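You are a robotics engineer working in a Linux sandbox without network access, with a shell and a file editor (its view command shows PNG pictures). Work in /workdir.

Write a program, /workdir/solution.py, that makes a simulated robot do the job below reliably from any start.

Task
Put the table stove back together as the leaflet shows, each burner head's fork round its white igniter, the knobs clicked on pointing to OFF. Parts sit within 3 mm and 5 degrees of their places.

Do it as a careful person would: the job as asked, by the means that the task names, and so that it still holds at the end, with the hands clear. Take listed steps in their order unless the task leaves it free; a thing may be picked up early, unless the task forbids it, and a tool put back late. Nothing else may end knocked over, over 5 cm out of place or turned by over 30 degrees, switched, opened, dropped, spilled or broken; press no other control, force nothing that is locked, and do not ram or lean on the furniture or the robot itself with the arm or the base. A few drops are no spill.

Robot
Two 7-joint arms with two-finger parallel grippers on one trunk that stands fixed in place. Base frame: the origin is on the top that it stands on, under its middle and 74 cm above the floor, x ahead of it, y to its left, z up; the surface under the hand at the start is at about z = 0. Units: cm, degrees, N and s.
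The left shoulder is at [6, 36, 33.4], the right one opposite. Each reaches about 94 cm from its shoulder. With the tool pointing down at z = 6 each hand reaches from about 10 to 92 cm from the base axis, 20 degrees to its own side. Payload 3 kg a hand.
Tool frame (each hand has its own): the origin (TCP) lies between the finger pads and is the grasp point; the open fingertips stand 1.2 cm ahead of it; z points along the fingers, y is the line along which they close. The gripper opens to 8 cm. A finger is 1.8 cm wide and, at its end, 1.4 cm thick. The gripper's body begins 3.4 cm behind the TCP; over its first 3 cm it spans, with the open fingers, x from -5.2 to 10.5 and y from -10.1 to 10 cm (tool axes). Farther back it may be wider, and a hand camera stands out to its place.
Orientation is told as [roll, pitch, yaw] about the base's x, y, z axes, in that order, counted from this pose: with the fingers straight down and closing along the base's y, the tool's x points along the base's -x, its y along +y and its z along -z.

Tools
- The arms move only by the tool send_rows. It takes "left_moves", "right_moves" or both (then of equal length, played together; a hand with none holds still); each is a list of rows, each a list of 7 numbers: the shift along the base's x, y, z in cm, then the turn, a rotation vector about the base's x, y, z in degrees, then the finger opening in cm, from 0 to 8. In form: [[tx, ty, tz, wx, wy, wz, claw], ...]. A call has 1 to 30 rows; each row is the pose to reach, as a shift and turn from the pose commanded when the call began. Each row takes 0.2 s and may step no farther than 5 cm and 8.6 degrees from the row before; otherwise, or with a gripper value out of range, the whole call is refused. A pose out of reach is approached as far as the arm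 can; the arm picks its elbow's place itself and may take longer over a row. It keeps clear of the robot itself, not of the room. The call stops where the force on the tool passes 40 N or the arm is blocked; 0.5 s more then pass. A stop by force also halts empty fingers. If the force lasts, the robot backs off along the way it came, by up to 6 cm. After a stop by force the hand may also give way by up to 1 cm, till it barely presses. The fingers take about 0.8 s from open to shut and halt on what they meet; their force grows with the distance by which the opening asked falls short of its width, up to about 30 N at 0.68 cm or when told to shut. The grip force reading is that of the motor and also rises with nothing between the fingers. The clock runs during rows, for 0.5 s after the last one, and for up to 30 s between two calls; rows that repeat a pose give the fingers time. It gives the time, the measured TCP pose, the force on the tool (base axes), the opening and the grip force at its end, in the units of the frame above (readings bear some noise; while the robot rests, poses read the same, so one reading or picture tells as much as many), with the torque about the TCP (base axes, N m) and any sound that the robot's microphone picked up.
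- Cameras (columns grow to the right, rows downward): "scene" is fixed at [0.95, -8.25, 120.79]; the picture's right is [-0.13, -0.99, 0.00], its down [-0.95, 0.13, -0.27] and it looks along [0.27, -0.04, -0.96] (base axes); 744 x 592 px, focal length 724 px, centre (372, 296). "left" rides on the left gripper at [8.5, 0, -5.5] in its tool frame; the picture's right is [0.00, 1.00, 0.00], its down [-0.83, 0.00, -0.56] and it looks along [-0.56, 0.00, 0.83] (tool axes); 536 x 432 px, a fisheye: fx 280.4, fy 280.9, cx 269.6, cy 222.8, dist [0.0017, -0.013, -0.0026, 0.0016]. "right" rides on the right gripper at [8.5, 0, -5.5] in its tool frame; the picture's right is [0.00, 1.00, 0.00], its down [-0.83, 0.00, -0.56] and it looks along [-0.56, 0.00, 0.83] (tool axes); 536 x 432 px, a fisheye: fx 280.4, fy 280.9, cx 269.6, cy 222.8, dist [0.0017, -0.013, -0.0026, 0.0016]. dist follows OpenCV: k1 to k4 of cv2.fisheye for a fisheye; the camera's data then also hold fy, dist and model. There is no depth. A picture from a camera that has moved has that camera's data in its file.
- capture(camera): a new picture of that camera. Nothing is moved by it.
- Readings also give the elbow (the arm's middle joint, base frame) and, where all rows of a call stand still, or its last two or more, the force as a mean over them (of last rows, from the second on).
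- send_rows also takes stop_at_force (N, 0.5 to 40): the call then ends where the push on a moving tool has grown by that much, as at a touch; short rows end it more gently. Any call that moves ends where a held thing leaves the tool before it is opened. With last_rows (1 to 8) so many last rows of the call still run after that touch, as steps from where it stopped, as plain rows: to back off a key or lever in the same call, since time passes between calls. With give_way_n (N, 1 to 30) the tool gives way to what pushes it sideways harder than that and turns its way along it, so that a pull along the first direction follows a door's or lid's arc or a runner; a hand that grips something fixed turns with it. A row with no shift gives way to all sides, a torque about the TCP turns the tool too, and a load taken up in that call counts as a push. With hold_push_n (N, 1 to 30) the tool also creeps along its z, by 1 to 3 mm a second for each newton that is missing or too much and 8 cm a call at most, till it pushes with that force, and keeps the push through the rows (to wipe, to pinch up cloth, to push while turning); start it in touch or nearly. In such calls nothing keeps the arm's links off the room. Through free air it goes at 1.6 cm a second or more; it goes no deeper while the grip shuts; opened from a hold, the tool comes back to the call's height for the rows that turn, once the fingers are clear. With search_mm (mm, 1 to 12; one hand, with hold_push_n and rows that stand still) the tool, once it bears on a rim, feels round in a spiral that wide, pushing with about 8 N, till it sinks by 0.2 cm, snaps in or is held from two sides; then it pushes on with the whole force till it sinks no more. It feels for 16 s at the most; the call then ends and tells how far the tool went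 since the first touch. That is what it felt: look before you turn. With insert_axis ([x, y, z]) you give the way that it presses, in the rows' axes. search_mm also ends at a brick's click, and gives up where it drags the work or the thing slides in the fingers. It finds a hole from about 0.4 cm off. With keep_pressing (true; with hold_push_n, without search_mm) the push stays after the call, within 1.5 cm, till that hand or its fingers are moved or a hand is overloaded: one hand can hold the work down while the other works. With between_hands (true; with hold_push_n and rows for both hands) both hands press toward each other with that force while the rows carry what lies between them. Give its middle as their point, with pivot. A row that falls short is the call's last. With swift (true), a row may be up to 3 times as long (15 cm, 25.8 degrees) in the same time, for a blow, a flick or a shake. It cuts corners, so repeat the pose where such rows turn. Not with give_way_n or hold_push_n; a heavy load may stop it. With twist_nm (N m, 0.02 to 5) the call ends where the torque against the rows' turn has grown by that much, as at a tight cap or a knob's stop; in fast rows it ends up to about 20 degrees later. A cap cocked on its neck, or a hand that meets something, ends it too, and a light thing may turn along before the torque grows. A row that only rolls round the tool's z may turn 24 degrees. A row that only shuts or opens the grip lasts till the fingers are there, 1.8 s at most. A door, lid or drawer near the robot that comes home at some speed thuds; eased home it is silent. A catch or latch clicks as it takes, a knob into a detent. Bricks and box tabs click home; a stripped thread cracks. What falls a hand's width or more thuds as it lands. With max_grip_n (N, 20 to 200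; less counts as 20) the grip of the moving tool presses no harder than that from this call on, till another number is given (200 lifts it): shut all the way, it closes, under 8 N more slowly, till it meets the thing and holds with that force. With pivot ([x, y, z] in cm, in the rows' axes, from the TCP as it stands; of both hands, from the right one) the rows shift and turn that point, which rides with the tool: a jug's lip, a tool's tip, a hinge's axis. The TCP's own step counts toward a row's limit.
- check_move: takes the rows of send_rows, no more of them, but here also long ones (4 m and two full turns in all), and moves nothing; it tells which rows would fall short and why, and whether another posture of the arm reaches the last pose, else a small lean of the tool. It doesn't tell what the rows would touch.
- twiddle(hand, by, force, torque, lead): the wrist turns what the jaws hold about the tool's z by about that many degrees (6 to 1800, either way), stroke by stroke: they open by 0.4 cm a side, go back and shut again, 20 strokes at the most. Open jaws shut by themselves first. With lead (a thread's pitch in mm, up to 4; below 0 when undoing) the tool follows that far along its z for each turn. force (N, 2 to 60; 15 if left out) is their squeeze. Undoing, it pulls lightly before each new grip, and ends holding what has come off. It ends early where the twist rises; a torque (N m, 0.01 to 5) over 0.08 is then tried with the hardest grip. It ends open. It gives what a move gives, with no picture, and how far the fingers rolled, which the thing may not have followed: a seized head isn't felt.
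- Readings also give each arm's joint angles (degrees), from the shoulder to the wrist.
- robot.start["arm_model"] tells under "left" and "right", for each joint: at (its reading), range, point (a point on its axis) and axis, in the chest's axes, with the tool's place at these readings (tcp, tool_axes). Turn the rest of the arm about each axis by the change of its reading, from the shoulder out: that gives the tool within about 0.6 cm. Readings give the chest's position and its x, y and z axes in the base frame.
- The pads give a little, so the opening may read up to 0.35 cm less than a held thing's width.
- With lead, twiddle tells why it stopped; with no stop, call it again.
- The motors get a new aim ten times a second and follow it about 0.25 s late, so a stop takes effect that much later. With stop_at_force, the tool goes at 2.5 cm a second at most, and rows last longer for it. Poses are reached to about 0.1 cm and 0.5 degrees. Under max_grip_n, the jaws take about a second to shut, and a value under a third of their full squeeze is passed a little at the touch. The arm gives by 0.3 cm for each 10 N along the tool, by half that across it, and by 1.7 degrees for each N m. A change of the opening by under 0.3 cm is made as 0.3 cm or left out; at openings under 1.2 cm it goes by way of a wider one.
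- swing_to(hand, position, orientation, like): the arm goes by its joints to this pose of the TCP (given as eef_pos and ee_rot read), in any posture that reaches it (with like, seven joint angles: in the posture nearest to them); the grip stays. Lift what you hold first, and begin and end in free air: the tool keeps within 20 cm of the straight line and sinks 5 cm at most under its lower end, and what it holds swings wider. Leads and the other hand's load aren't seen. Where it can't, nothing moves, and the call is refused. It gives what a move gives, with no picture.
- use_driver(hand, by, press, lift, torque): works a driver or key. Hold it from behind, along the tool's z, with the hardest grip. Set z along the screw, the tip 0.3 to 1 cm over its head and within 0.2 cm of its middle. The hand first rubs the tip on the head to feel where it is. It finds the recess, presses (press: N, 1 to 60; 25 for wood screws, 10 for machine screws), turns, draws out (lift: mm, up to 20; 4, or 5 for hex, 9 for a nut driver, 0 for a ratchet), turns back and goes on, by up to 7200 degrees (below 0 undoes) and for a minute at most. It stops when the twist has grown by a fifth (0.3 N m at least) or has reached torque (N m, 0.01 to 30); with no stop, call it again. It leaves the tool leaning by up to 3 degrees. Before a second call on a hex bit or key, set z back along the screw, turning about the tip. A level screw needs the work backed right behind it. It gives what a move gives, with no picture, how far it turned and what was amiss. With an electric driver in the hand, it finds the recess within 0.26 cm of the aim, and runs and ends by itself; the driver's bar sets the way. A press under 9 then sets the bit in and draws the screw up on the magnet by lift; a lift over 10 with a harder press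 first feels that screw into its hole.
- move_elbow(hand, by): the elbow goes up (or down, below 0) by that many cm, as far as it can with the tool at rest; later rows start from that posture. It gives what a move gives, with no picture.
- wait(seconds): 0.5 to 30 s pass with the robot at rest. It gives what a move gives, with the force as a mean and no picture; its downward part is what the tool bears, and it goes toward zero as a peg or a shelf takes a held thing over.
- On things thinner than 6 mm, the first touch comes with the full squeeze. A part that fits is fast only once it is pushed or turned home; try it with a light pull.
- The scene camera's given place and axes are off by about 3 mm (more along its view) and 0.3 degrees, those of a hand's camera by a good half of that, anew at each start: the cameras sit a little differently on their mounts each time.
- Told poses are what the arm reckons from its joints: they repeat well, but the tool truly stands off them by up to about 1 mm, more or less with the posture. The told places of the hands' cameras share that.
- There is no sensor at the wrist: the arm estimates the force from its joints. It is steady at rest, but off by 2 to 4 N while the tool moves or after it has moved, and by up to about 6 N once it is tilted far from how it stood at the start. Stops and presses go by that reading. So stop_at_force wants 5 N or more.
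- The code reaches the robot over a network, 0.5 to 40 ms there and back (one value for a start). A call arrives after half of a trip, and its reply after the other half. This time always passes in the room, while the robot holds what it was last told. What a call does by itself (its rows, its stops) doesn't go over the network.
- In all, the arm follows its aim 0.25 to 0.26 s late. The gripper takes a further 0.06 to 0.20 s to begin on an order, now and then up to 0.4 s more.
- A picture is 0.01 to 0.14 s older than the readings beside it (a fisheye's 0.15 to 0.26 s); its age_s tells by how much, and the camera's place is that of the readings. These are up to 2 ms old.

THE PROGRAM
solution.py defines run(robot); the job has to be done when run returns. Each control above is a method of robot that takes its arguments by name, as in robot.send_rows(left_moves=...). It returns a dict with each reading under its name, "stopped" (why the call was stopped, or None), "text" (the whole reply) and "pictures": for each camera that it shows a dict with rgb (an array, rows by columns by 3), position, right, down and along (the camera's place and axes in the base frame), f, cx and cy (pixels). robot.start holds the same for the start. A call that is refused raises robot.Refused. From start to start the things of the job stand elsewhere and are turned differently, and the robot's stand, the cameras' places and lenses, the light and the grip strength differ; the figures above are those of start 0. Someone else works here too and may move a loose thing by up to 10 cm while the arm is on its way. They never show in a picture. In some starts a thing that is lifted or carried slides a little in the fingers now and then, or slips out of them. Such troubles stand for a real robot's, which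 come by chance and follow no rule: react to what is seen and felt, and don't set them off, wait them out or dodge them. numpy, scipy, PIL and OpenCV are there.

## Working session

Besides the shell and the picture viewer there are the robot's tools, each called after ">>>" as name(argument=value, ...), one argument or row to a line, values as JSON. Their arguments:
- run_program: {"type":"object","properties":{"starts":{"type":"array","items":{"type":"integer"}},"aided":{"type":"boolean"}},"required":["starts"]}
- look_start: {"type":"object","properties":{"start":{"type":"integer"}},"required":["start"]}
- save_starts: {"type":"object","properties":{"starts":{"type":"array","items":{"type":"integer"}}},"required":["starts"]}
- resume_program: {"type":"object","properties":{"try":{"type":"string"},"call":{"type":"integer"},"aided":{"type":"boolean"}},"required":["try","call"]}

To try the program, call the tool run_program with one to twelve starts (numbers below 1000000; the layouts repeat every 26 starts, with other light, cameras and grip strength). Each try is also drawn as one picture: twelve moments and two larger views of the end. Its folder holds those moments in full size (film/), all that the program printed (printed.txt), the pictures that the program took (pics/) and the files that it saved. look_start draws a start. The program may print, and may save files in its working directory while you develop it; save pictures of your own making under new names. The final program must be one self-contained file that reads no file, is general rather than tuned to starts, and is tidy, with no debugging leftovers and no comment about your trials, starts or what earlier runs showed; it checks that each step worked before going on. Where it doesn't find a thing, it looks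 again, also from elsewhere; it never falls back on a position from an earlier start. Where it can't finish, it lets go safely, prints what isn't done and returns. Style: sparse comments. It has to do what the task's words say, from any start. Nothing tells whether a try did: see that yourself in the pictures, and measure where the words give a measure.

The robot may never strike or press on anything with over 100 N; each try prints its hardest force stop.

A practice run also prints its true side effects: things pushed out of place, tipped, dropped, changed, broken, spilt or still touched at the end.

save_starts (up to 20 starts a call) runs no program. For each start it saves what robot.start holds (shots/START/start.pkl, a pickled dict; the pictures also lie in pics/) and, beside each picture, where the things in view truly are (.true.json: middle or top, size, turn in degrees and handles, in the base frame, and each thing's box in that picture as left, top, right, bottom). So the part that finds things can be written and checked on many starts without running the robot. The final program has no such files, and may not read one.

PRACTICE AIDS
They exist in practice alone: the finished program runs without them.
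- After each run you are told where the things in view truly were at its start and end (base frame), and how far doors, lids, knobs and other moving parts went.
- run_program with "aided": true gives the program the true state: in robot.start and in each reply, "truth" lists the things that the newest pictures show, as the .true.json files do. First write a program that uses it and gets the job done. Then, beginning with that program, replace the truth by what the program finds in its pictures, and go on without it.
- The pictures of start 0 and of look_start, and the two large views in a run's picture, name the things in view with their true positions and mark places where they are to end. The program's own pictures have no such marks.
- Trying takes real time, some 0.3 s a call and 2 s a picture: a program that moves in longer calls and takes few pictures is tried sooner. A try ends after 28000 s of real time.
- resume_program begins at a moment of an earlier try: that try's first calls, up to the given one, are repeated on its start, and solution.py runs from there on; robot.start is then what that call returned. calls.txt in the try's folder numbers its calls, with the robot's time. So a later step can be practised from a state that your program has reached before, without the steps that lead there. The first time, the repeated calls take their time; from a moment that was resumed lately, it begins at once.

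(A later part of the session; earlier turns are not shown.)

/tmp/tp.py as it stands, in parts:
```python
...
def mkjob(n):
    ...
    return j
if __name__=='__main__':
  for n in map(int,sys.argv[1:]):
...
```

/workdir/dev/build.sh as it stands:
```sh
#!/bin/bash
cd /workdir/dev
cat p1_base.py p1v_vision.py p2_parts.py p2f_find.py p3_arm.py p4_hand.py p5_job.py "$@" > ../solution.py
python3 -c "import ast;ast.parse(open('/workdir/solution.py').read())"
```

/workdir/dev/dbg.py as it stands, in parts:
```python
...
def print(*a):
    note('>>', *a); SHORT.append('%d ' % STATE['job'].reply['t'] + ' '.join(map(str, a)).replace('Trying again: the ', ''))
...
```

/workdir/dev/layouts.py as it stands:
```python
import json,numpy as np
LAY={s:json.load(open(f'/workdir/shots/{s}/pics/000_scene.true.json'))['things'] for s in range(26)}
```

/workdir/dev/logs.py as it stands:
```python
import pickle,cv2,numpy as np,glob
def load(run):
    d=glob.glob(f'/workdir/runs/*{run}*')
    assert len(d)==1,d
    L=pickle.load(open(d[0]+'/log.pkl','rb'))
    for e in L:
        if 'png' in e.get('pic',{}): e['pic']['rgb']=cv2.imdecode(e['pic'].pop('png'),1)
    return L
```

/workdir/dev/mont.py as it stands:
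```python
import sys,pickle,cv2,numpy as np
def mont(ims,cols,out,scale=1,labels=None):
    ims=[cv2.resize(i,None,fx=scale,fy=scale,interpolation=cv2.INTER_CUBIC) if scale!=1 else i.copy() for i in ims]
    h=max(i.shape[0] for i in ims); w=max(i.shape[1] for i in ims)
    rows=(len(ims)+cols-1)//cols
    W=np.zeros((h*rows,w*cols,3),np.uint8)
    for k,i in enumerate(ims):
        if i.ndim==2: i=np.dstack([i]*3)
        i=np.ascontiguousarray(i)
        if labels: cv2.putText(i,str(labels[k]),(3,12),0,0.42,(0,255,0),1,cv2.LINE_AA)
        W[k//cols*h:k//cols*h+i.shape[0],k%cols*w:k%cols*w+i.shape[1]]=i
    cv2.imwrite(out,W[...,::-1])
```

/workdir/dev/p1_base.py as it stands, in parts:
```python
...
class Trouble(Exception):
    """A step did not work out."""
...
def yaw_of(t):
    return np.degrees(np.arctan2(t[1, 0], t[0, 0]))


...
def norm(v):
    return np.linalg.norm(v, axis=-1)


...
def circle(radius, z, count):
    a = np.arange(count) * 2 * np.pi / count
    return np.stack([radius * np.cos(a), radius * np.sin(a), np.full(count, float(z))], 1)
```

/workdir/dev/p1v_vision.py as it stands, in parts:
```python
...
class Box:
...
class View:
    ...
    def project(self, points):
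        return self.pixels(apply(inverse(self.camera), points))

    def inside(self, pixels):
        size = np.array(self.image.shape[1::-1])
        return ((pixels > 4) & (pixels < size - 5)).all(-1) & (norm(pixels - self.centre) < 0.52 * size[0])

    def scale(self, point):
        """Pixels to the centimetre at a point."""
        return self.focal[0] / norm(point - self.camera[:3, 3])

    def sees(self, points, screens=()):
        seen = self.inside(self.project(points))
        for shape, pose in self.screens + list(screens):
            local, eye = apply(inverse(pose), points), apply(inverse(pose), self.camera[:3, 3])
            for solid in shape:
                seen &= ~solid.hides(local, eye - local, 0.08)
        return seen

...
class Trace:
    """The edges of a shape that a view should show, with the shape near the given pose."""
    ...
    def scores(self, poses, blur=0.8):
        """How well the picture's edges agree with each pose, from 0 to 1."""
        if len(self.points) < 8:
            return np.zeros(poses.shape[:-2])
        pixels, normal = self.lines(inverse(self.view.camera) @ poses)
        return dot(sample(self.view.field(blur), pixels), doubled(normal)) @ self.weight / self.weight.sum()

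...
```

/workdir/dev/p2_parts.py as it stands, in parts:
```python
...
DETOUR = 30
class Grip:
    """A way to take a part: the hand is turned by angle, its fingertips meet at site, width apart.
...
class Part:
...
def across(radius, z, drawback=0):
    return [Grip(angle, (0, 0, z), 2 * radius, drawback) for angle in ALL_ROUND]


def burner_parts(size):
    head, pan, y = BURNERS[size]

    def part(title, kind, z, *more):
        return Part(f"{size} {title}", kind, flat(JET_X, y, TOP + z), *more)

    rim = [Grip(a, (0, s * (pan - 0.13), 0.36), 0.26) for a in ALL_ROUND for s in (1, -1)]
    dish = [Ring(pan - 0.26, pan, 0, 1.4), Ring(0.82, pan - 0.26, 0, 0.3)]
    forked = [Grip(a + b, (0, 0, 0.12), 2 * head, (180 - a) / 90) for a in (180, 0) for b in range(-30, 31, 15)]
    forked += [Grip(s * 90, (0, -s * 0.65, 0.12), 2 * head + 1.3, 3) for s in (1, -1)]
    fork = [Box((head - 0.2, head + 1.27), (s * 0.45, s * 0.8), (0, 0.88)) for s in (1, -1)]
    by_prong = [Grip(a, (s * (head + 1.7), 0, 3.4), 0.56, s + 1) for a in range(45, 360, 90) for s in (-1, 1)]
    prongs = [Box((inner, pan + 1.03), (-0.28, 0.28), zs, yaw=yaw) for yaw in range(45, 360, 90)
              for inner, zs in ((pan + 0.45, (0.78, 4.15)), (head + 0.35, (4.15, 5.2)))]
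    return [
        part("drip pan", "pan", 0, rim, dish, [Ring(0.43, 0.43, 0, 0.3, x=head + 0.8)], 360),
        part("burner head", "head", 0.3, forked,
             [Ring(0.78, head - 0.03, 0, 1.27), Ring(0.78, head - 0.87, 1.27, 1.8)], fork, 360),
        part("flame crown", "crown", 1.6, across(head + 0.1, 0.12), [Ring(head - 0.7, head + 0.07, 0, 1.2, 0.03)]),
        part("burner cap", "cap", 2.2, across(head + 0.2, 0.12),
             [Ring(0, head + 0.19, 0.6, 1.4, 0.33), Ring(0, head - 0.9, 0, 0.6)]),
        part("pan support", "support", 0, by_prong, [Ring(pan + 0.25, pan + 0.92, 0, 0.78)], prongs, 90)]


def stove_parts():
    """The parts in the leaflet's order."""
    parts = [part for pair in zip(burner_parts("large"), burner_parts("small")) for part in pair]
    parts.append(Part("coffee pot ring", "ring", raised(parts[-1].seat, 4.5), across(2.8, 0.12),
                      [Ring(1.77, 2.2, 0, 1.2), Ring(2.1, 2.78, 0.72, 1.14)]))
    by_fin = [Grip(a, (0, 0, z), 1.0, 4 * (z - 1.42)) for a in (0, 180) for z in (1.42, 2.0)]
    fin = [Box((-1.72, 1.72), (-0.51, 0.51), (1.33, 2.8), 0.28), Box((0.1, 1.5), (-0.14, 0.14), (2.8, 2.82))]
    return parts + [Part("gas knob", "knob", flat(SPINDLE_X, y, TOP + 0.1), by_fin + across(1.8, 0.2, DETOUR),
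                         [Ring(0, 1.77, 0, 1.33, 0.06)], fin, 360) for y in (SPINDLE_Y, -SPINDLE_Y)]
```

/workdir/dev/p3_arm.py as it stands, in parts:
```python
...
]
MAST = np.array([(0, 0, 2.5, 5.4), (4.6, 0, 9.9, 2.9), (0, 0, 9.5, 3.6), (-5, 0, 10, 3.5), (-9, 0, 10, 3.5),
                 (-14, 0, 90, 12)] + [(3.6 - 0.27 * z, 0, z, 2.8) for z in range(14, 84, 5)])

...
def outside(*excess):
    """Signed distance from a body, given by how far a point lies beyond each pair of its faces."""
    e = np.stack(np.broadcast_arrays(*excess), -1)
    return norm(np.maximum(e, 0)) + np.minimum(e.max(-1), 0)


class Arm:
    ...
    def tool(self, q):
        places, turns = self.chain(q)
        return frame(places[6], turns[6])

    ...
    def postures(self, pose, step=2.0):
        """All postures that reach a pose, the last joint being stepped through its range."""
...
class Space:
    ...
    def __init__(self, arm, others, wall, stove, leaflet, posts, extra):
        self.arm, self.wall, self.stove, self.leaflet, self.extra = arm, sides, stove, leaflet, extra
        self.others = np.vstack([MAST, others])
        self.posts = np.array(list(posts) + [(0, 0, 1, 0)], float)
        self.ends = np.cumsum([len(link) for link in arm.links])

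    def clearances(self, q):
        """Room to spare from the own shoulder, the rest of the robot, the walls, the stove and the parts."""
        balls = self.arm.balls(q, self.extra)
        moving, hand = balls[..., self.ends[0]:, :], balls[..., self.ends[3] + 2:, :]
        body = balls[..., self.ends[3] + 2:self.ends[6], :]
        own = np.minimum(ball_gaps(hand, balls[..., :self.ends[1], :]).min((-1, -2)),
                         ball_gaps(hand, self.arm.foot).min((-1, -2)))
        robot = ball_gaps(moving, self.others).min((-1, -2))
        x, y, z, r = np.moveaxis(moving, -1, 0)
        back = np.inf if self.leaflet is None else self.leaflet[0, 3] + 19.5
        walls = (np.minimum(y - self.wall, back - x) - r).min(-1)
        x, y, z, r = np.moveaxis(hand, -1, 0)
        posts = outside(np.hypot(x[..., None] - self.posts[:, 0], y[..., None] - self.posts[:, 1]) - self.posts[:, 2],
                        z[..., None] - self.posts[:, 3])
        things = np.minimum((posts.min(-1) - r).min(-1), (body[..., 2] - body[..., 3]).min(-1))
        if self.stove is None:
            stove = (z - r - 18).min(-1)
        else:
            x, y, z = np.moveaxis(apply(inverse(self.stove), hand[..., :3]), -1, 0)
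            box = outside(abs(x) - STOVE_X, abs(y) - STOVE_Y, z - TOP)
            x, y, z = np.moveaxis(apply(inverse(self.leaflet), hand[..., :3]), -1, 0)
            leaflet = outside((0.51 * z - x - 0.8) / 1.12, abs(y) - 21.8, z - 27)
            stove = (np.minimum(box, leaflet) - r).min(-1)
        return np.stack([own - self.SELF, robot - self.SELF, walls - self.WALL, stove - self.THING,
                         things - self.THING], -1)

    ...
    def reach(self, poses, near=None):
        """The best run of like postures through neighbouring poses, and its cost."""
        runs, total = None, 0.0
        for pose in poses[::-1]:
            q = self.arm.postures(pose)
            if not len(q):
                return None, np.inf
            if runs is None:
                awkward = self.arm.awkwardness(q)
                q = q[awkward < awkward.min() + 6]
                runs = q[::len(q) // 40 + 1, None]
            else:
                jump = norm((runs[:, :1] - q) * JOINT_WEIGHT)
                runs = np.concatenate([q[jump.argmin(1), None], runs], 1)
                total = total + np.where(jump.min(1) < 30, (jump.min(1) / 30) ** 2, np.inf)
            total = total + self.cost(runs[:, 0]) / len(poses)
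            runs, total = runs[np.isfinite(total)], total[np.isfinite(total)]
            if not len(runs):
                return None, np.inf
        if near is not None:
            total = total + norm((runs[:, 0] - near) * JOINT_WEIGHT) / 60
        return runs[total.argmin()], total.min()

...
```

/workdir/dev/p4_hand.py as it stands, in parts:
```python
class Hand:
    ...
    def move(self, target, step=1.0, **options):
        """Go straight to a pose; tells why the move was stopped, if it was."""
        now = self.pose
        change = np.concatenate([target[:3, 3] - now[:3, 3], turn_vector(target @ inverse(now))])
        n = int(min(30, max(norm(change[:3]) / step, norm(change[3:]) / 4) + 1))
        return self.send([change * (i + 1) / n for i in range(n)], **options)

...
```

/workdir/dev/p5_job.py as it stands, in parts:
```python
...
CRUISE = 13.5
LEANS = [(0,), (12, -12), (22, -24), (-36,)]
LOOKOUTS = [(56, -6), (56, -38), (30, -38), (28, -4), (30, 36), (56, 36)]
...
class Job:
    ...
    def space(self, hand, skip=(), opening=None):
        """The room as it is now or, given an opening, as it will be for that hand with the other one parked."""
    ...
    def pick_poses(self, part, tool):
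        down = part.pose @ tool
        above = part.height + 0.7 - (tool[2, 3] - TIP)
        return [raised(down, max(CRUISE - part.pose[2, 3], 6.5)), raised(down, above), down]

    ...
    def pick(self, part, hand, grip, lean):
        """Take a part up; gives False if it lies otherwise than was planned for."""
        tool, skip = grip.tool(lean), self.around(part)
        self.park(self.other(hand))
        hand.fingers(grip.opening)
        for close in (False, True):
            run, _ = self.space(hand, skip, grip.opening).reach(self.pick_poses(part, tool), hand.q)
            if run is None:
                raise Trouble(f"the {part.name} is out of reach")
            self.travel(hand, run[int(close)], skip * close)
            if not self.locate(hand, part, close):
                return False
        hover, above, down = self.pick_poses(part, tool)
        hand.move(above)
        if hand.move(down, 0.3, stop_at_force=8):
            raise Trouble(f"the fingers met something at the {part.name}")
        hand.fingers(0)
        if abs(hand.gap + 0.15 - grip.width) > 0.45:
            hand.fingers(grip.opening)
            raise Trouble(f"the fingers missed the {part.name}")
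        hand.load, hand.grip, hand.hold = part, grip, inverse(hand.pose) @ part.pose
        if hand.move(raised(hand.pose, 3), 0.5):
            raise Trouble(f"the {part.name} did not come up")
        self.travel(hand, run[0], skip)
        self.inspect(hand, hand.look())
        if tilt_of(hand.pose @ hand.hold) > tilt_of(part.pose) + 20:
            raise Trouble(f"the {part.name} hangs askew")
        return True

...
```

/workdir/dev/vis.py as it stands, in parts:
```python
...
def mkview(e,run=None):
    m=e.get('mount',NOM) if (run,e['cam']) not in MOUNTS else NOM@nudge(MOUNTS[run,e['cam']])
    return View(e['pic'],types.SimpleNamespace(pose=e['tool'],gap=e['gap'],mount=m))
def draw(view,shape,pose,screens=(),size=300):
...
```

```bash
cd /workdir/dev && sed -i 's/= arm, sides, stove, leaflet, extra/= arm, wall, stove, leaflet, extra/' p3_arm.py && (OMP_NUM_THREADS=1 python3 /tmp/tp.py $(seq 0 12) > /tmp/o1 2>&1 &  OMP_NUM_THREADS=1 python3 /tmp/tp.py $(seq 13 25) > /tmp/o2 2>&1; wait); cat /tmp/o1 /tmp/o2
```

```text
0 26s lhead[38. 41.] l l22 d0 1/1; shead[ 57. -61.] r l12 d2 1/1; lcrown[ 45. -40.] r l-12 d0 1/0; scap[ 49. -30.] r l-12 d0 2/0; gknob[ 12. -12.] l l12 d30 1/inf
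1 19s shead[ 37. -51.] r l0 d3 4/1; lcrown[24. -2.] r l12 d0 3/0; cring[12. -7.] l l12 d0 2/0
2 15s shead[ 44. -22.] l l-12 d3 1/2
3 13s small burner head [ 16.8 -44. ] NO WAY; lcrown[ 17. -26.] l l12 d0 1/0
4 16s shead[ 33. -45.] l l22 d0 1/1; gknob[16. -7.] l l-24 d0 1/1
5 15s lhead[17. 50.] l l-36 d0 3/2; small burner head [ 21.8 -48.4] NO WAY; scap[ 47. -50.] r l12 d0 4/0
6 15s shead[ 37. -44.] r l-24 d0 2/1; cring[12.  3.] r l22 d0 2/0
7 14s lhead[43. 51.] l l-12 d0 1/1; shead[ 31. -46.] r l0 d0 6/1; lcrown[23. -3.] l l-12 d0 1/0; coffee pot ring [10.4  1.3] NO WAY
8 14s lpan[10. 21.] r l12 d0 1/1; lhead[29. 44.] l l-12 d0 4/1; shead[ 37. -39.] r l-12 d0 4/1; gknob[17. -4.] l l12 d0 1/0; gknob[ 11. -18.] l l12 d0 1/0
9 14s lhead[38. 58.] l l-12 d0 1/1; scrown[20.  9.] r l-12 d0 1/0; scap[ 45. -39.] r l-12 d0 1/0; gknob[ 8. 18.] r l-36 d0 2/1
10 20s scap[ 24. -44.] l l-24 d0 1/0
11 14s shead[ 30. -46.] l l22 d0 1/1; gknob[12.  0.] r l22 d30 2/inf
12 18s lhead[37. 45.] l l-24 d0 1/1; shead[ 39. -41.] l l-24 d0 0/1; scap[ 20. -56.] r l-12 d0 4/0; gknob[ 16. -24.] l l-24 d2 1/1
13 19s lhead[27. 41.] r l12 d0 1/1; shead[ 20. -46.] r l-36 d2 4/1; gknob[15.  1.] r l0 d30 2/inf
14 16s lhead[38. 43.] l l-24 d0 1/1; lcap[47. 40.] l l-12 d0 1/0
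15 20s small burner head [ 20.8 -50.9] NO WAY; scrown[ 8. 21.] r l22 d0 1/0; scap[ 46. -41.] r l-12 d0 1/0; gknob[13.  8.] r l-12 d0 2/1
16 15s lhead[45. 45.] l l12 d0 1/1; shead[ 53. -52.] r l12 d0 3/1; cring[14. -1.] l l22 d0 1/0; gknob[25.  1.] l l-12 d2 2/1
17 14s lhead[25. 48.] r l-36 d0 2/1; cring[12.  7.] r l12 d0 2/0; gknob[12. -4.] l l22 d30 1/inf
18 19s lhead[43. 49.] l l-12 d0 2/1; shead[ 41. -50.] r l0 d3 5/2; lcrown[ 13. -19.] l l-12 d0 1/0; lcap[19. 47.] l l-36 d0 5/0; gas knob [9.1 0.7] NO WAY
19 16s lhead[25. 38.] r l12 d0 1/1; shead[ 13. -49.] r l-36 d0 4/3; lcap[44. 42.] l l-12 d0 1/0
20 19s shead[ 25. -40.] l l-12 d0 1/1; lcrown[14. -7.] l l-12 d0 2/1; small flame crown [17. 24.] NO WAY; gknob[ 6. 11.] r l22 d30 1/inf
21 19s span[ 38. -51.] r l-24 d0 1/1; shead[ 46. -69.] r l12 d2 1/1; gknob[ 33. -40.] r l12 d30 3/inf; gknob[ 18. -41.] l l22 d30 4/inf
22 21s lpan[33. 46.] r l12 d0 0/1; shead[ 42. -38.] r l12 d0 1/1; lcrown[14. -4.] l l12 d0 3/0; scap[ 29. -40.] l l12 d0 0/0; gknob[20. 27.] r l-36 d0 2/2
23 15s lhead[36. 38.] r l12 d0 0/1; shead[ 33. -47.] r l12 d2 4/1; lcrown[20.  0.] r l-12 d0 1/0; gknob[22. 10.] r l12 d2 2/1
24 17s scap[ 36. -63.] r l-12 d0 1/0
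25 12s lhead[33. 48.] l l12 d0 3/1; cring[  6. -17.] l l-12 d0 2/0; gknob[26.  4.] r l-12 d2 4/0
```

```bash
cd /workdir/dev && cat > /tmp/tq.py <<'E'
exec(open('/tmp/tp.py').read().split("if __name__")[0])
for n,name in ((3,'small burner head'),(5,'small burner head'),(15,'small burner head'),(7,'coffee pot ring'),(18,'gas knob'),(20,'small flame crown')):
    j=mkjob(n); c=[p for p in j.parts if p.name==name]; p=min(c,key=lambda p:norm(p.pose[:2,3]))
    for o in j.parts[:j.parts.index(c[0])]: o.pose,o.fitted=j.stove@o.seat,True
    print(n,name,p.pose[:2,3],'yaw %.0f'%yaw_of(p.pose),'wall',j.wall)
    for h in j.hands:
        res=[]
        for lean in (22,12,0,-12,-24,-36,-48):
            for a in range(0,360,15):
                g=Grip(a,(0,0,.12),2*p.body[-1].outer if p.kind!='head' else 4); sp=j.space(h,[p],g.opening); worst=[]
                for pose in j.pick_poses(p,g.tool(lean)):
                    q=h.arm.postures(pose,4)
                    if not len(q): worst.append(np.full(5,-99.));continue
                    cl=sp.clearances(q); worst.append(cl[cl.min(1).argmax()])
                w=np.array(worst); res.append((w.min(),lean,a,w.min(0),w.min(1)))
        res.sort(key=lambda r:-r[0])
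        for r in res[:3]: print('    ',h.name,'%.1f'%r[0],*r[1:])
E
python3 /tmp/tq.py
```

```text
3 small burner head [ 16.8 -44. ] yaw 109 wall -66.0
     right 0.7 -36 225 [ 0.7  6.4  8.3 10.1  1.6] [0.7 0.8 0.7]
     right 0.3 -48 255 [ 1.4  4.7 10.6  3.8  0.3] [3.  1.5 0.3]
     right 0.3 -48 240 [ 2.3 16.4  8.8  6.6  0.3] [3.9 2.3 0.3]
     left -1.1 -48 285 [34.2 -1.1 14.6  7.2  0.3] [ 0.1 -0.5 -1.1]
     left -1.6 -36 285 [30.9 -1.6 14.   9.4  1.6] [-0.6 -1.3 -1.6]
     left -2.5 -24 270 [30.4 -2.5 11.8 10.7  2.8] [-0.9 -1.6 -2.5]
5 small burner head [ 21.8 -48.4] yaw 143 wall -56.0
     right 0.4 22 105 [ 0.4 10.7  3.5 12.8  1.8] [1.  0.5 0.4]
     right 0.3 22 120 [ 0.3 10.   3.9 13.5  1.8] [0.9 0.5 0.3]
     right 0.3 -48 255 [ 3.4 17.2  0.8  9.2  0.3] [0.8 0.8 0.3]
     left 0.3 -48 270 [31.1  1.2  3.2  9.4  0.3] [2.5 1.9 0.3]
     left 0.0 -36 270 [31.4  0.   2.4 13.   1.6] [0.  0.3 0.4]
     left -0.9 -48 285 [28.8 -0.9  4.2 14.2  0.3] [ 0.4 -0.9 -0.9]
15 small burner head [ 20.8 -50.9] yaw -155 wall -57.291735415783734
     right 1.1 22 45 [ 1.1 12.5  2.5 15.7  1.8] [1.8 1.3 1.1]
     right 0.1 22 60 [ 0.1 21.1  2.6 20.7  1.8] [2.4 0.1 1.6]
     right -0.1 12 75 [-0.1 20.1 -0.1 25.   3.6] [ 0.1 -0.1  0.9]
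     left -2.8 -48 240 [29.9 -2.8  2.9 11.2  0.3] [-1.5 -1.3 -2.8]
     left -2.9 -48 255 [30.2 -2.9  2.9 11.9  0.3] [-2.9 -2.2 -2.2]
     left -3.5 -48 225 [29.6 -3.5  2.9 16.4  0.3] [-0.2 -3.5 -3.3]
7 coffee pot ring [10.4  1.3] yaw 179 wall -56.0
     right -0.7 -48 135 [ 6.6 -0.7 13.5  7.3  0.3] [ 0.2 -0.6 -0.7]
     right -0.8 -48 240 [19.9 -0.8 13.3  7.9  0.3] [ 0.8 -0.5 -0.8]
     right -0.8 -48 150 [ 9.3 -0.8  6.9  7.1  0.3] [ 1.  -0.  -0.8]
     left -0.7 -48 135 [16.8 -0.7 29.9  7.3  0.3] [ 0.2 -0.6 -0.7]
     left -0.8 -48 240 [ 7.8 -0.8 51.3  7.9  0.3] [ 0.8 -0.5 -0.8]
     left -0.8 -48 150 [14.6 -0.8 29.4  7.1  0.3] [ 1.  -0.  -0.8]
18 gas knob [9.1 0.7] yaw -16 wall -56.71177899384886
     right -1.8 -48 315 [ 8.1 -1.8  9.7  8.2  0.3] [-0.5 -1.5 -1.8]
     right -1.9 -36 315 [11.3 -1.9  9.9  9.3  1.6] [-0.5 -1.9 -1.9]
     right -1.9 -48 90 [20.1 -1.9  7.6  9.3  0.3] [-0.4 -1.6 -1.9]
     left -1.8 -48 315 [18.4 -1.8 31.7  8.2  0.3] [-0.5 -1.5 -1.8]
     left -1.9 -36 315 [14.6 -1.9 32.   9.3  1.6] [-0.5 -1.9 -1.9]
     left -1.9 -48 90 [ 4.8 -1.9 54.   9.3  0.3] [-0.4 -1.6 -1.9]
20 small flame crown [17. 24.] yaw 107 wall -55.036780143179136
     right -0.2 0 240 [24.1 -0.2  7.4  0.8  0.6] [-0.2  0.1 -0.1]
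     right -0.2 0 255 [23.  -0.2 13.8  0.8  0.3] [-0.2  0.7  0.3]
     right -0.2 -12 270 [25.8 -0.2  7.  -0.2  1.1] [ 0.7 -0.1 -0.2]
     left 0.3 0 255 [ 0.5 11.7 36.2  0.8  0.3] [0.5 0.7 0.3]
     left -0.1 0 240 [-0.1 11.4 34.6  0.8  0.6] [ 0.4  0.1 -0.1]
     left -0.6 0 60 [ 0.3  9.4 36.3 -0.6  0.6] [ 0.4  1.2 -0.6]
```

```bash
cd /workdir/dev && cat > /tmp/t6.py <<'E'
exec(open('/workdir/dev/vis.py').read())
exec(open('/workdir/dev/p3_arm.py').read())
ims=[]
for run in ('010_start6','010_start8'):
  L=load(run)
  E=[e for e in L if (lambda v:v.inside(v.project(np.array([[6,0,9.],[6,0,0]]))).all())(mkview(e,run))]
  E.sort(key=lambda e:norm((e['tool']@NOM)[:3,3]-(5,0,8)))
  for e in E[:12:3]:
    v=mkview(e,run); c=v.project(np.array([4,0,6.])); k=390/(26*v.scale(np.array([4,0,6.])))
    M=np.array([[-k,0,195+k*c[0]],[0,-k,195+k*c[1]]]); im=(cv2.warpAffine(v.image,M,(390,390),flags=cv2.INTER_CUBIC).clip(0,1)**.5*255).astype(np.uint8)
    for b in MAST[:3]:
        q=M@np.append(v.project(b[:3]),1); cv2.circle(im,(int(q[0]),int(q[1])),int(b[3]*k*v.scale(b[:3])),(0,255,0),1)
    ims.append(im)
mont(ims,4,'/tmp/a.png')
E
python3 /tmp/t6.py
```

```text
(no output)
```

View /tmp/a.png

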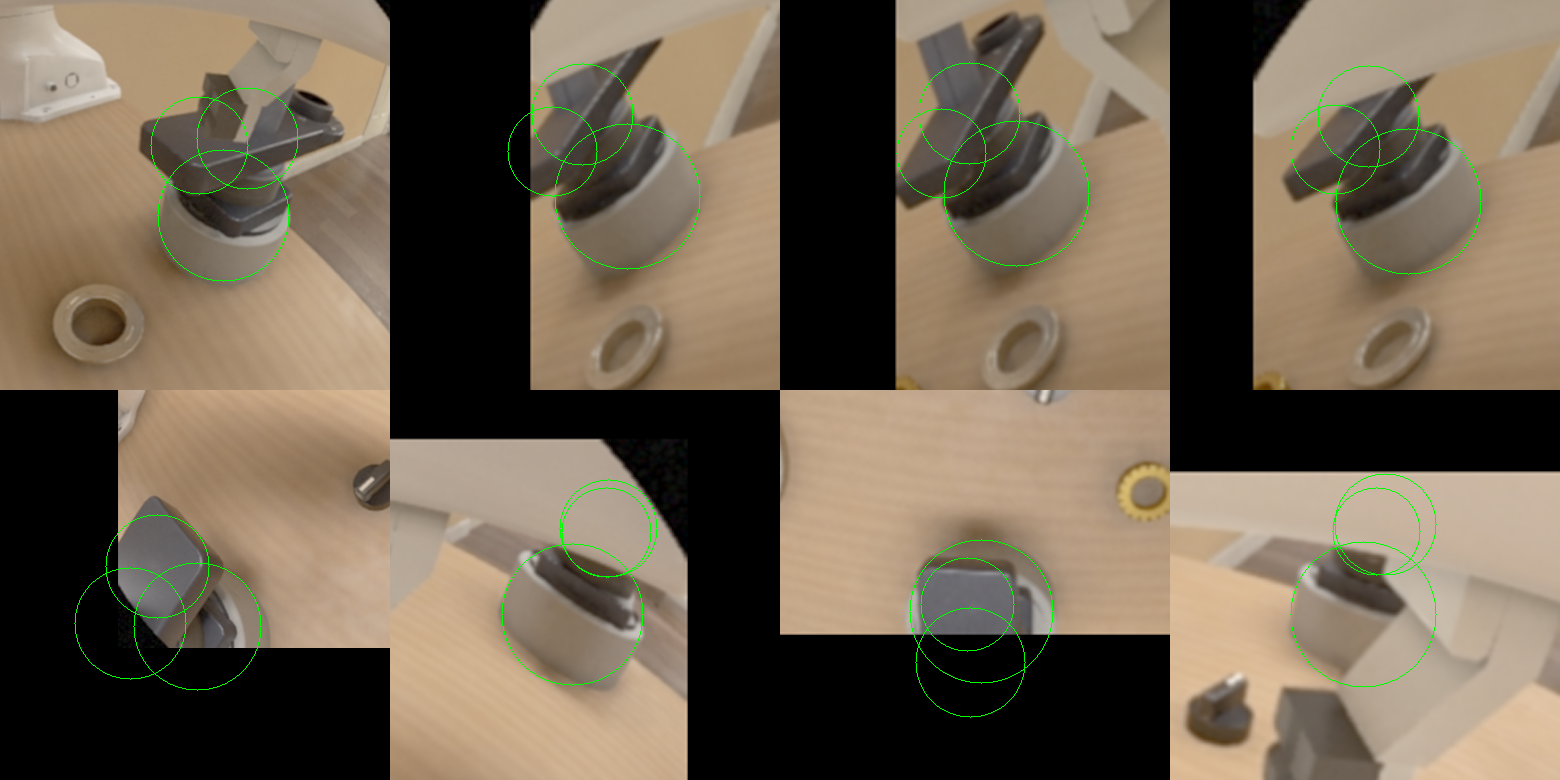

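```bash
cd /workdir/dev && cat > /tmp/t6.py <<'E'
exec(open('/workdir/dev/vis.py').read())
import json
print(np.array([json.load(open(f'/workdir/shots/{s}/pics/000_scene.json'))['position'] for s in range(8)]))
from scipy.optimize import differential_evolution
ims=[]
for run in ('010_start6','010_start8','010_start11','010_start9'):
  L=load(run)
  E=[e for e in L if mkview(e,run).sees(np.array([[7,2.5,11.],[7,-2.5,9]])).all()]
  E.sort(key=lambda e:norm((e['tool']@NOM)[:3,3]-(5,0,8))); V=[mkview(e,run) for e in E[:10]]
  def sh(d): return [Box((2,d[0]),(d[1],d[2]),(d[3],d[4]),.15,d[5])]
  def f(d):
      T=[Trace(v,sh(d),np.eye(4),most=100) for v in V]; return -np.mean([t.scores(np.eye(4),1.3)*t.share for t in T])
  r=differential_evolution(f,[(6,8.5),(-3.5,-1.5),(1.5,3.5),(7.5,9.8),(10,12),(-5,5)],maxiter=22,popsize=7,seed=0,polish=False)
  print(run,len(V),r.x,r.fun); ims+=[draw(v,sh(r.x),np.eye(4),size=200) for v in V[:8]]
mont(ims,8,'/tmp/a.png')
E
python3 /tmp/t6.py
```

```text
[[  0.95  -8.25 120.79]
 [ -9.84   0.5   89.19]
 [  2.58   1.19 125.51]
 [  5.29 -21.9  114.61]
 [ -9.75   0.1   89.26]
 [  4.62 -14.74 119.86]
 [ -5.81  -5.79 117.71]
 [ -8.31  -1.17 114.49]]
010_start6 7 [ 7.12 -3.02  2.14  8.9  10.57  4.17] -0.481242208769452
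010_start8 4 [ 7.32 -2.65  2.48  8.85 10.66  1.44] -0.5271096112045703
010_start11 6 [ 7.09 -2.29  2.92  8.77 10.38 -3.33] -0.4868409656321975
010_start9 5 [ 7.21 -2.52  2.47  8.95 10.57  0.81] -0.5567936606342353
```

View /tmp/a.png

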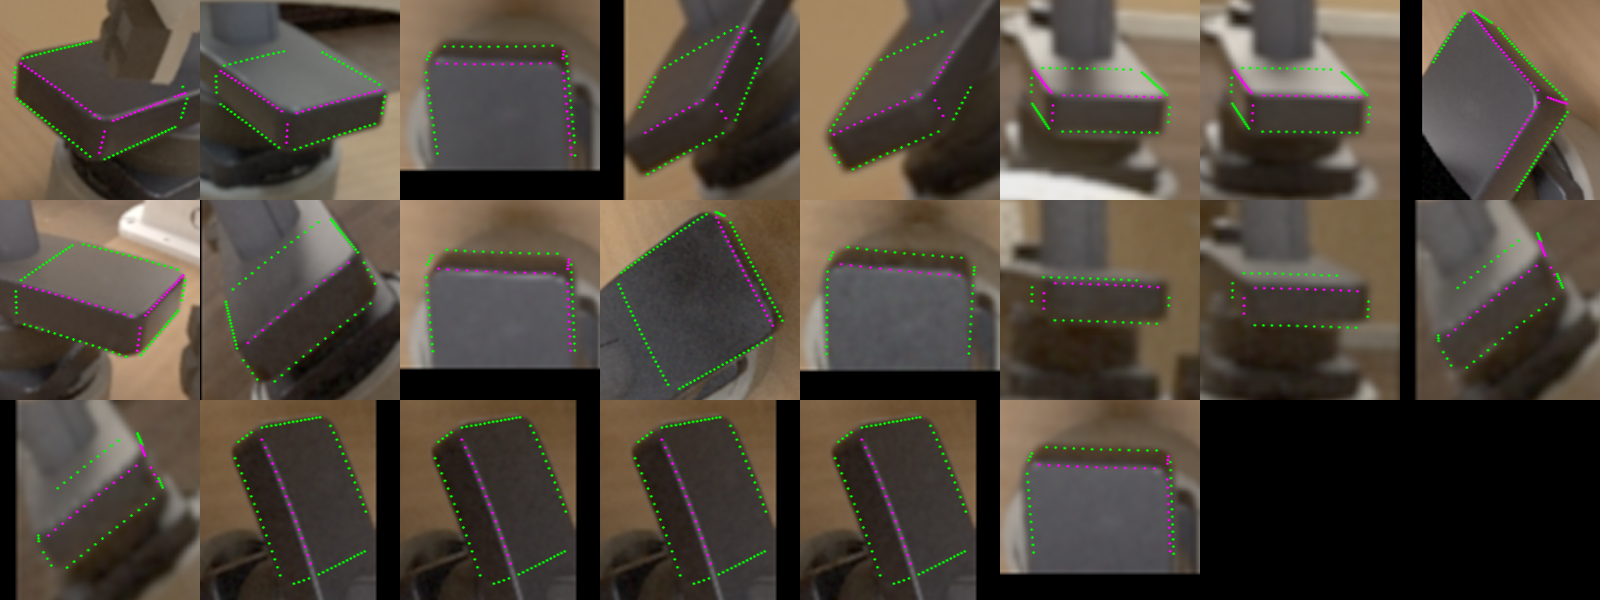

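```bash
cd /workdir/dev && python3 - <<'E'
s=open('p3_arm.py').read()
s=s.replace("MAST = np.array([(0, 0, 2.5, 5.4), (4.6, 0, 9.9, 2.9), (0, 0, 9.5, 3.6), (-5, 0, 10, 3.5), (-9, 0, 10, 3.5),\n                 (-14, 0, 90, 12)] + [(3.6 - 0.27 * z, 0, z, 2.8) for z in range(14, 84, 5)])",
"MAST = np.array([(0, 0, 2.5, 5.0), (0, 0, 9.5, 3.4), (-5, 0, 10, 3.5), (-9, 0, 10, 3.5), (-14, 0, 90, 12)]\n                + [(3.6 - 0.27 * z, 0, z, 2.8) for z in range(14, 84, 5)])")
s=s.replace('''        things = np.minimum((posts.min(-1) - r).min(-1), (body[..., 2] - body[..., 3]).min(-1))''','''        mast_plate = outside(x - 7.3, abs(y) - 2.6, abs(z - 9.7) - 0.95)
        things = np.minimum((np.minimum(posts.min(-1), mast_plate) - r).min(-1), (body[..., 2] - body[..., 3]).min(-1))''')
s=s.replace("q = q[awkward < awkward.min() + 6]\n                runs = q[::len(q) // 40 + 1, None]","q = q[awkward < awkward.min() + 8]\n                runs = q[::len(q) // 60 + 1, None]")
open('p3_arm.py','w').write(s)
s=open('p2_parts.py').read()
s=s.replace('''    fork = [Box(''','''    forked += across(head - 0.87, 1.35, DETOUR)
    fork = [Box(''')
s=s.replace('''    fin = [Box((-1.72''','''    by_fin += [Grip(a, (x, 0, 1.9), 1.0, DETOUR) for a in (0, 180) for x in (-1.2, 1.2)]
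    fin = [Box((-1.72''')
open('p2_parts.py','w').write(s)
s=open('p5_job.py').read()
s=s.replace("LEANS = [(0,), (12, -12), (22, -24), (-36,)]","LEANS = [(0,), (12, -12), (22, -24), (-36, 6, -6), (-46, 33)]")
s=s.replace('''        if hand.move(down, 0.3, stop_at_force=8):
            raise Trouble(f"the fingers met something at the {part.name}")''','''        if hand.move(down, 0.3, stop_at_force=8) or norm((hand.pose - down)[:3, 3]) > 0.3:
            raise Trouble(f"the fingers did not get down to the {part.name}")''')
open('p5_job.py','w').write(s)
E
(OMP_NUM_THREADS=1 python3 /tmp/tp.py 0 3 5 7 11 13 > /tmp/o1 2>&1 &  OMP_NUM_THREADS=1 python3 /tmp/tp.py 15 17 18 19 20 21 > /tmp/o2 2>&1; wait); cat /tmp/o1 /tmp/o2
```

```text
0 32s lhead[38. 41.] l l22 d0 1/1; shead[ 57. -61.] r l12 d2 1/1; lcrown[ 45. -40.] r l-12 d0 1/0; scap[ 49. -30.] r l-12 d0 2/0
3 27s shead[ 17. -44.] l l33 d30 3/1; lcrown[ 17. -26.] l l12 d0 1/0
5 35s lhead[17. 50.] l l-36 d0 3/2; shead[ 22. -48.] l l-46 d3 2/1; lcap[36. 46.] l l12 d0 3/0; scap[ 47. -50.] r l12 d0 4/0
7 30s lhead[43. 51.] l l-12 d0 1/1; shead[ 31. -46.] r l-12 d0 4/1; lcrown[23. -3.] l l-12 d0 1/0; cring[10.  1.] r l-46 d0 1/0
11 30s shead[ 30. -46.] l l22 d0 1/1; gknob[12.  0.] r l-36 d0 3/1
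13 29s lhead[27. 41.] r l12 d0 1/1; shead[ 20. -46.] r l-36 d2 4/1; gknob[15.  1.] l l-12 d0 3/1
15 32s small burner head [ 20.8 -50.9] NO WAY; scrown[ 8. 21.] r l22 d0 1/0; scap[ 46. -41.] r l-12 d0 1/0
17 34s lhead[25. 48.] r l-36 d0 2/1; gknob[12. -4.] l l22 d30 1/inf
18 40s lhead[43. 49.] l l-12 d0 2/1; shead[ 41. -50.] r l12 d3 4/2; lcrown[ 13. -19.] l l-12 d0 1/0; lcap[19. 47.] l l-36 d0 3/0; gknob[9. 1.] l l-36 d30 2/inf
19 28s lhead[25. 38.] r l12 d0 1/1; shead[ 13. -49.] r l-36 d0 4/3; lcap[44. 42.] l l-12 d0 1/0
20 40s shead[ 25. -40.] l l-12 d0 1/1; lcrown[14. -7.] l l-12 d0 1/1; scrown[17. 24.] r l-6 d0 2/0; gknob[ 6. 11.] r l-36 d0 1/2
21 38s span[ 38. -51.] r l-24 d0 1/1; shead[ 46. -69.] r l12 d2 1/1; gknob[ 33. -40.] r l-6 d2 6/1; gknob[ 18. -41.] l l22 d30 2/inf
```

```bash
cd /workdir/dev && ./build.sh dbg.py
```

```text
(no output)
```

>>> run_program(
  starts=[2,4],
  aided=true,
)

```text
start 2: the program ran to its end; ended at 517 s after 295 calls; force stops 0; side effects: none; picture: runs/011_start2/film.png
truly, at the start (base frame, cm): table stove middle [41.8, 2.0, 4.0], turned -90.0 degrees; large drip pan middle [21.6, 34.4, 0.7], turned -126.0 degrees; large burner head middle [37.1, 54.4, 0.9], turned 49.0 degrees; large flame crown middle [14.6, -16.7, 0.6], turned -91.0 degrees; large burner cap middle [52.7, 48.4, 0.7], turned 17.0 degrees; large pan support middle [41.3, 32.9, 2.6], turned -89.0 degrees; small drip pan middle [31.9, -33.4, 0.7], turned -13.0 degrees; small burner head middle [43.6, -21.6, 0.9], turned 78.0 degrees; small flame crown middle [16.2, 12.8, 0.6], turned 117.0 degrees; small burner cap middle [57.9, -43.0, 0.7], turned 137.0 degrees; small pan support middle [61.0, -30.0, 2.6], turned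 2.0 degrees; coffee pot ring middle [24.4, -7.4, 0.6], turned 87.0 degrees; gas knob middle [23.0, 10.3, 1.4], turned 58.0 degrees; gas knob middle [29.7, -22.6, 1.4], turned -57.0 degrees; leaflet middle [66.1, 6.0, 13.3], turned -88.0 degrees
truly, at the end (base frame, cm): table stove middle [41.8, 2.0, 4.0], turned -90.0 degrees; large drip pan middle [43.0, 11.8, 6.7], turned -90.0 degrees; large burner head middle [37.1, 54.4, 0.9], turned 49.0 degrees; large flame crown middle [14.6, -16.7, 0.6], turned -91.0 degrees; large burner cap middle [52.7, 48.4, 0.7], turned 17.0 degrees; large pan support middle [41.3, 32.9, 2.6], turned -89.0 degrees; small drip pan middle [36.0, -38.1, 0.7], turned -89.0 degrees; small burner head middle [43.6, -21.6, 0.9], turned 78.0 degrees; small flame crown middle [16.2, 12.8, 0.6], turned 117.0 degrees; small burner cap middle [57.9, -43.0, 0.7], turned 137.0 degrees; small pan support middle [61.0, -30.0, 2.6], turned 2.0 degrees; coffee pot ring middle [24.4, -7.4, 0.6], turned 87.0 degrees; gas knob middle [23.0, 10.3, 1.4], turned 58.0 degrees; gas knob middle [29.7, -22.6, 1.4], turned -57.0 degrees
93 large drip pan is no longer where it was. | 203 small drip pan has to be taken another way. | 233 small drip pan has to be taken another way. | 304 small drip pan has to be taken another way. | 334 small drip pan has to be taken another way. | 364 small drip pan has to be taken another way. | 397 small drip pan has to be taken another way. | 436 small drip pan has to be taken another way. | 468 small drip pan has to be taken another way. | 498 small drip pan has to be taken another way. | 512 Stopping: the small drip pan could not be fitted. | 517 Not done: small drip pan, large burner head, small burner head, large flame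 crown, small flame crown, large burner cap, small burner cap, large pan support, small pan support, coffee pot ring, gas knob, gas knob.

start 4: the program ran to its end; ended at 820 s after 470 calls; force stops 0; side effects: none; picture: runs/011_start4/film.png
truly, at the start (base frame, cm): table stove middle [43.3, -0.3, 4.0], turned -88.0 degrees; large drip pan middle [21.2, 32.9, 0.7], turned -170.0 degrees; large burner head middle [47.2, 49.8, 0.9], turned 83.0 degrees; large flame crown middle [17.8, -18.6, 0.6], turned 62.0 degrees; large burner cap middle [58.6, 44.9, 0.7], turned -115.0 degrees; large pan support middle [46.2, 31.3, 2.6], turned 175.0 degrees; small drip pan middle [34.1, -31.7, 0.7], turned 6.0 degrees; small burner head middle [33.4, -43.9, 0.9], turned -4.0 degrees; small flame crown middle [17.1, 18.8, 0.6], turned 174.0 degrees; small burner cap middle [50.8, -49.0, 0.7], turned -62.0 degrees; small pan support middle [49.6, -33.9, 2.6], turned -12.0 degrees; coffee pot ring middle [19.1, 7.2, 0.6], turned -29.0 degrees; gas knob middle [15.6, -7.4, 1.4], turned -17.0 degrees; gas knob middle [26.1, -15.5, 1.4], turned -59.0 degrees; leaflet middle [67.6, 0.1, 13.3], turned -90.0 degrees
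truly, at the end (base frame, cm): table stove middle [43.3, -0.3, 4.0], turned -88.0 degrees; large drip pan middle [44.4, 9.4, 6.7], turned -88.0 degrees; large burner head middle [44.9, 9.5, 7.2], turned -88.0 degrees; large flame crown middle [44.3, 9.5, 8.2], turned 123.0 degrees; large burner cap middle [58.6, 44.9, 0.7], turned -115.0 degrees; large pan support middle [46.2, 31.3, 2.6], turned 175.0 degrees; small drip pan middle [44.8, -10.5, 6.7], turned -89.0 degrees; small burner head middle [45.6, -10.6, 7.2], turned -89.0 degrees; small flame crown middle [17.1, 18.8, 0.6], turned 174.0 degrees; small burner cap middle [50.8, -49.0, 0.7], turned -62.0 degrees; small pan support middle [49.6, -33.9, 2.6], turned -12.0 degrees; coffee pot ring middle [19.1, 7.2, 0.6], turned -29.0 degrees; gas knob middle [15.6, -7.4, 1.4], turned -17.0 degrees; gas knob middle [26.1, -15.5, 1.4], turned -59.0 degrees
105 large drip pan hangs askew. | 138 large drip pan has to be taken another way. | 215 small drip pan has to be taken another way. | 262 small drip pan has to be taken another way. | 430 small flame crown is no longer where it was. | 477 small flame crown is no longer where it was. | 524 small flame crown is no longer where it was. | 573 small flame crown is no longer where it was. | 623 small flame crown is no longer where it was. | 668 small flame crown is no longer where it was. | 715 small flame crown is no longer where it was. | 766 small flame crown is no longer where it was. | 816 small flame crown is no longer where it was. | 816 Stopping: the small flame crown could not be fitted. | 819 Not done: small flame crown, large burner cap, small burner cap, large pan support, small pan support, coffee pot ring, gas knob, gas knob.
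```

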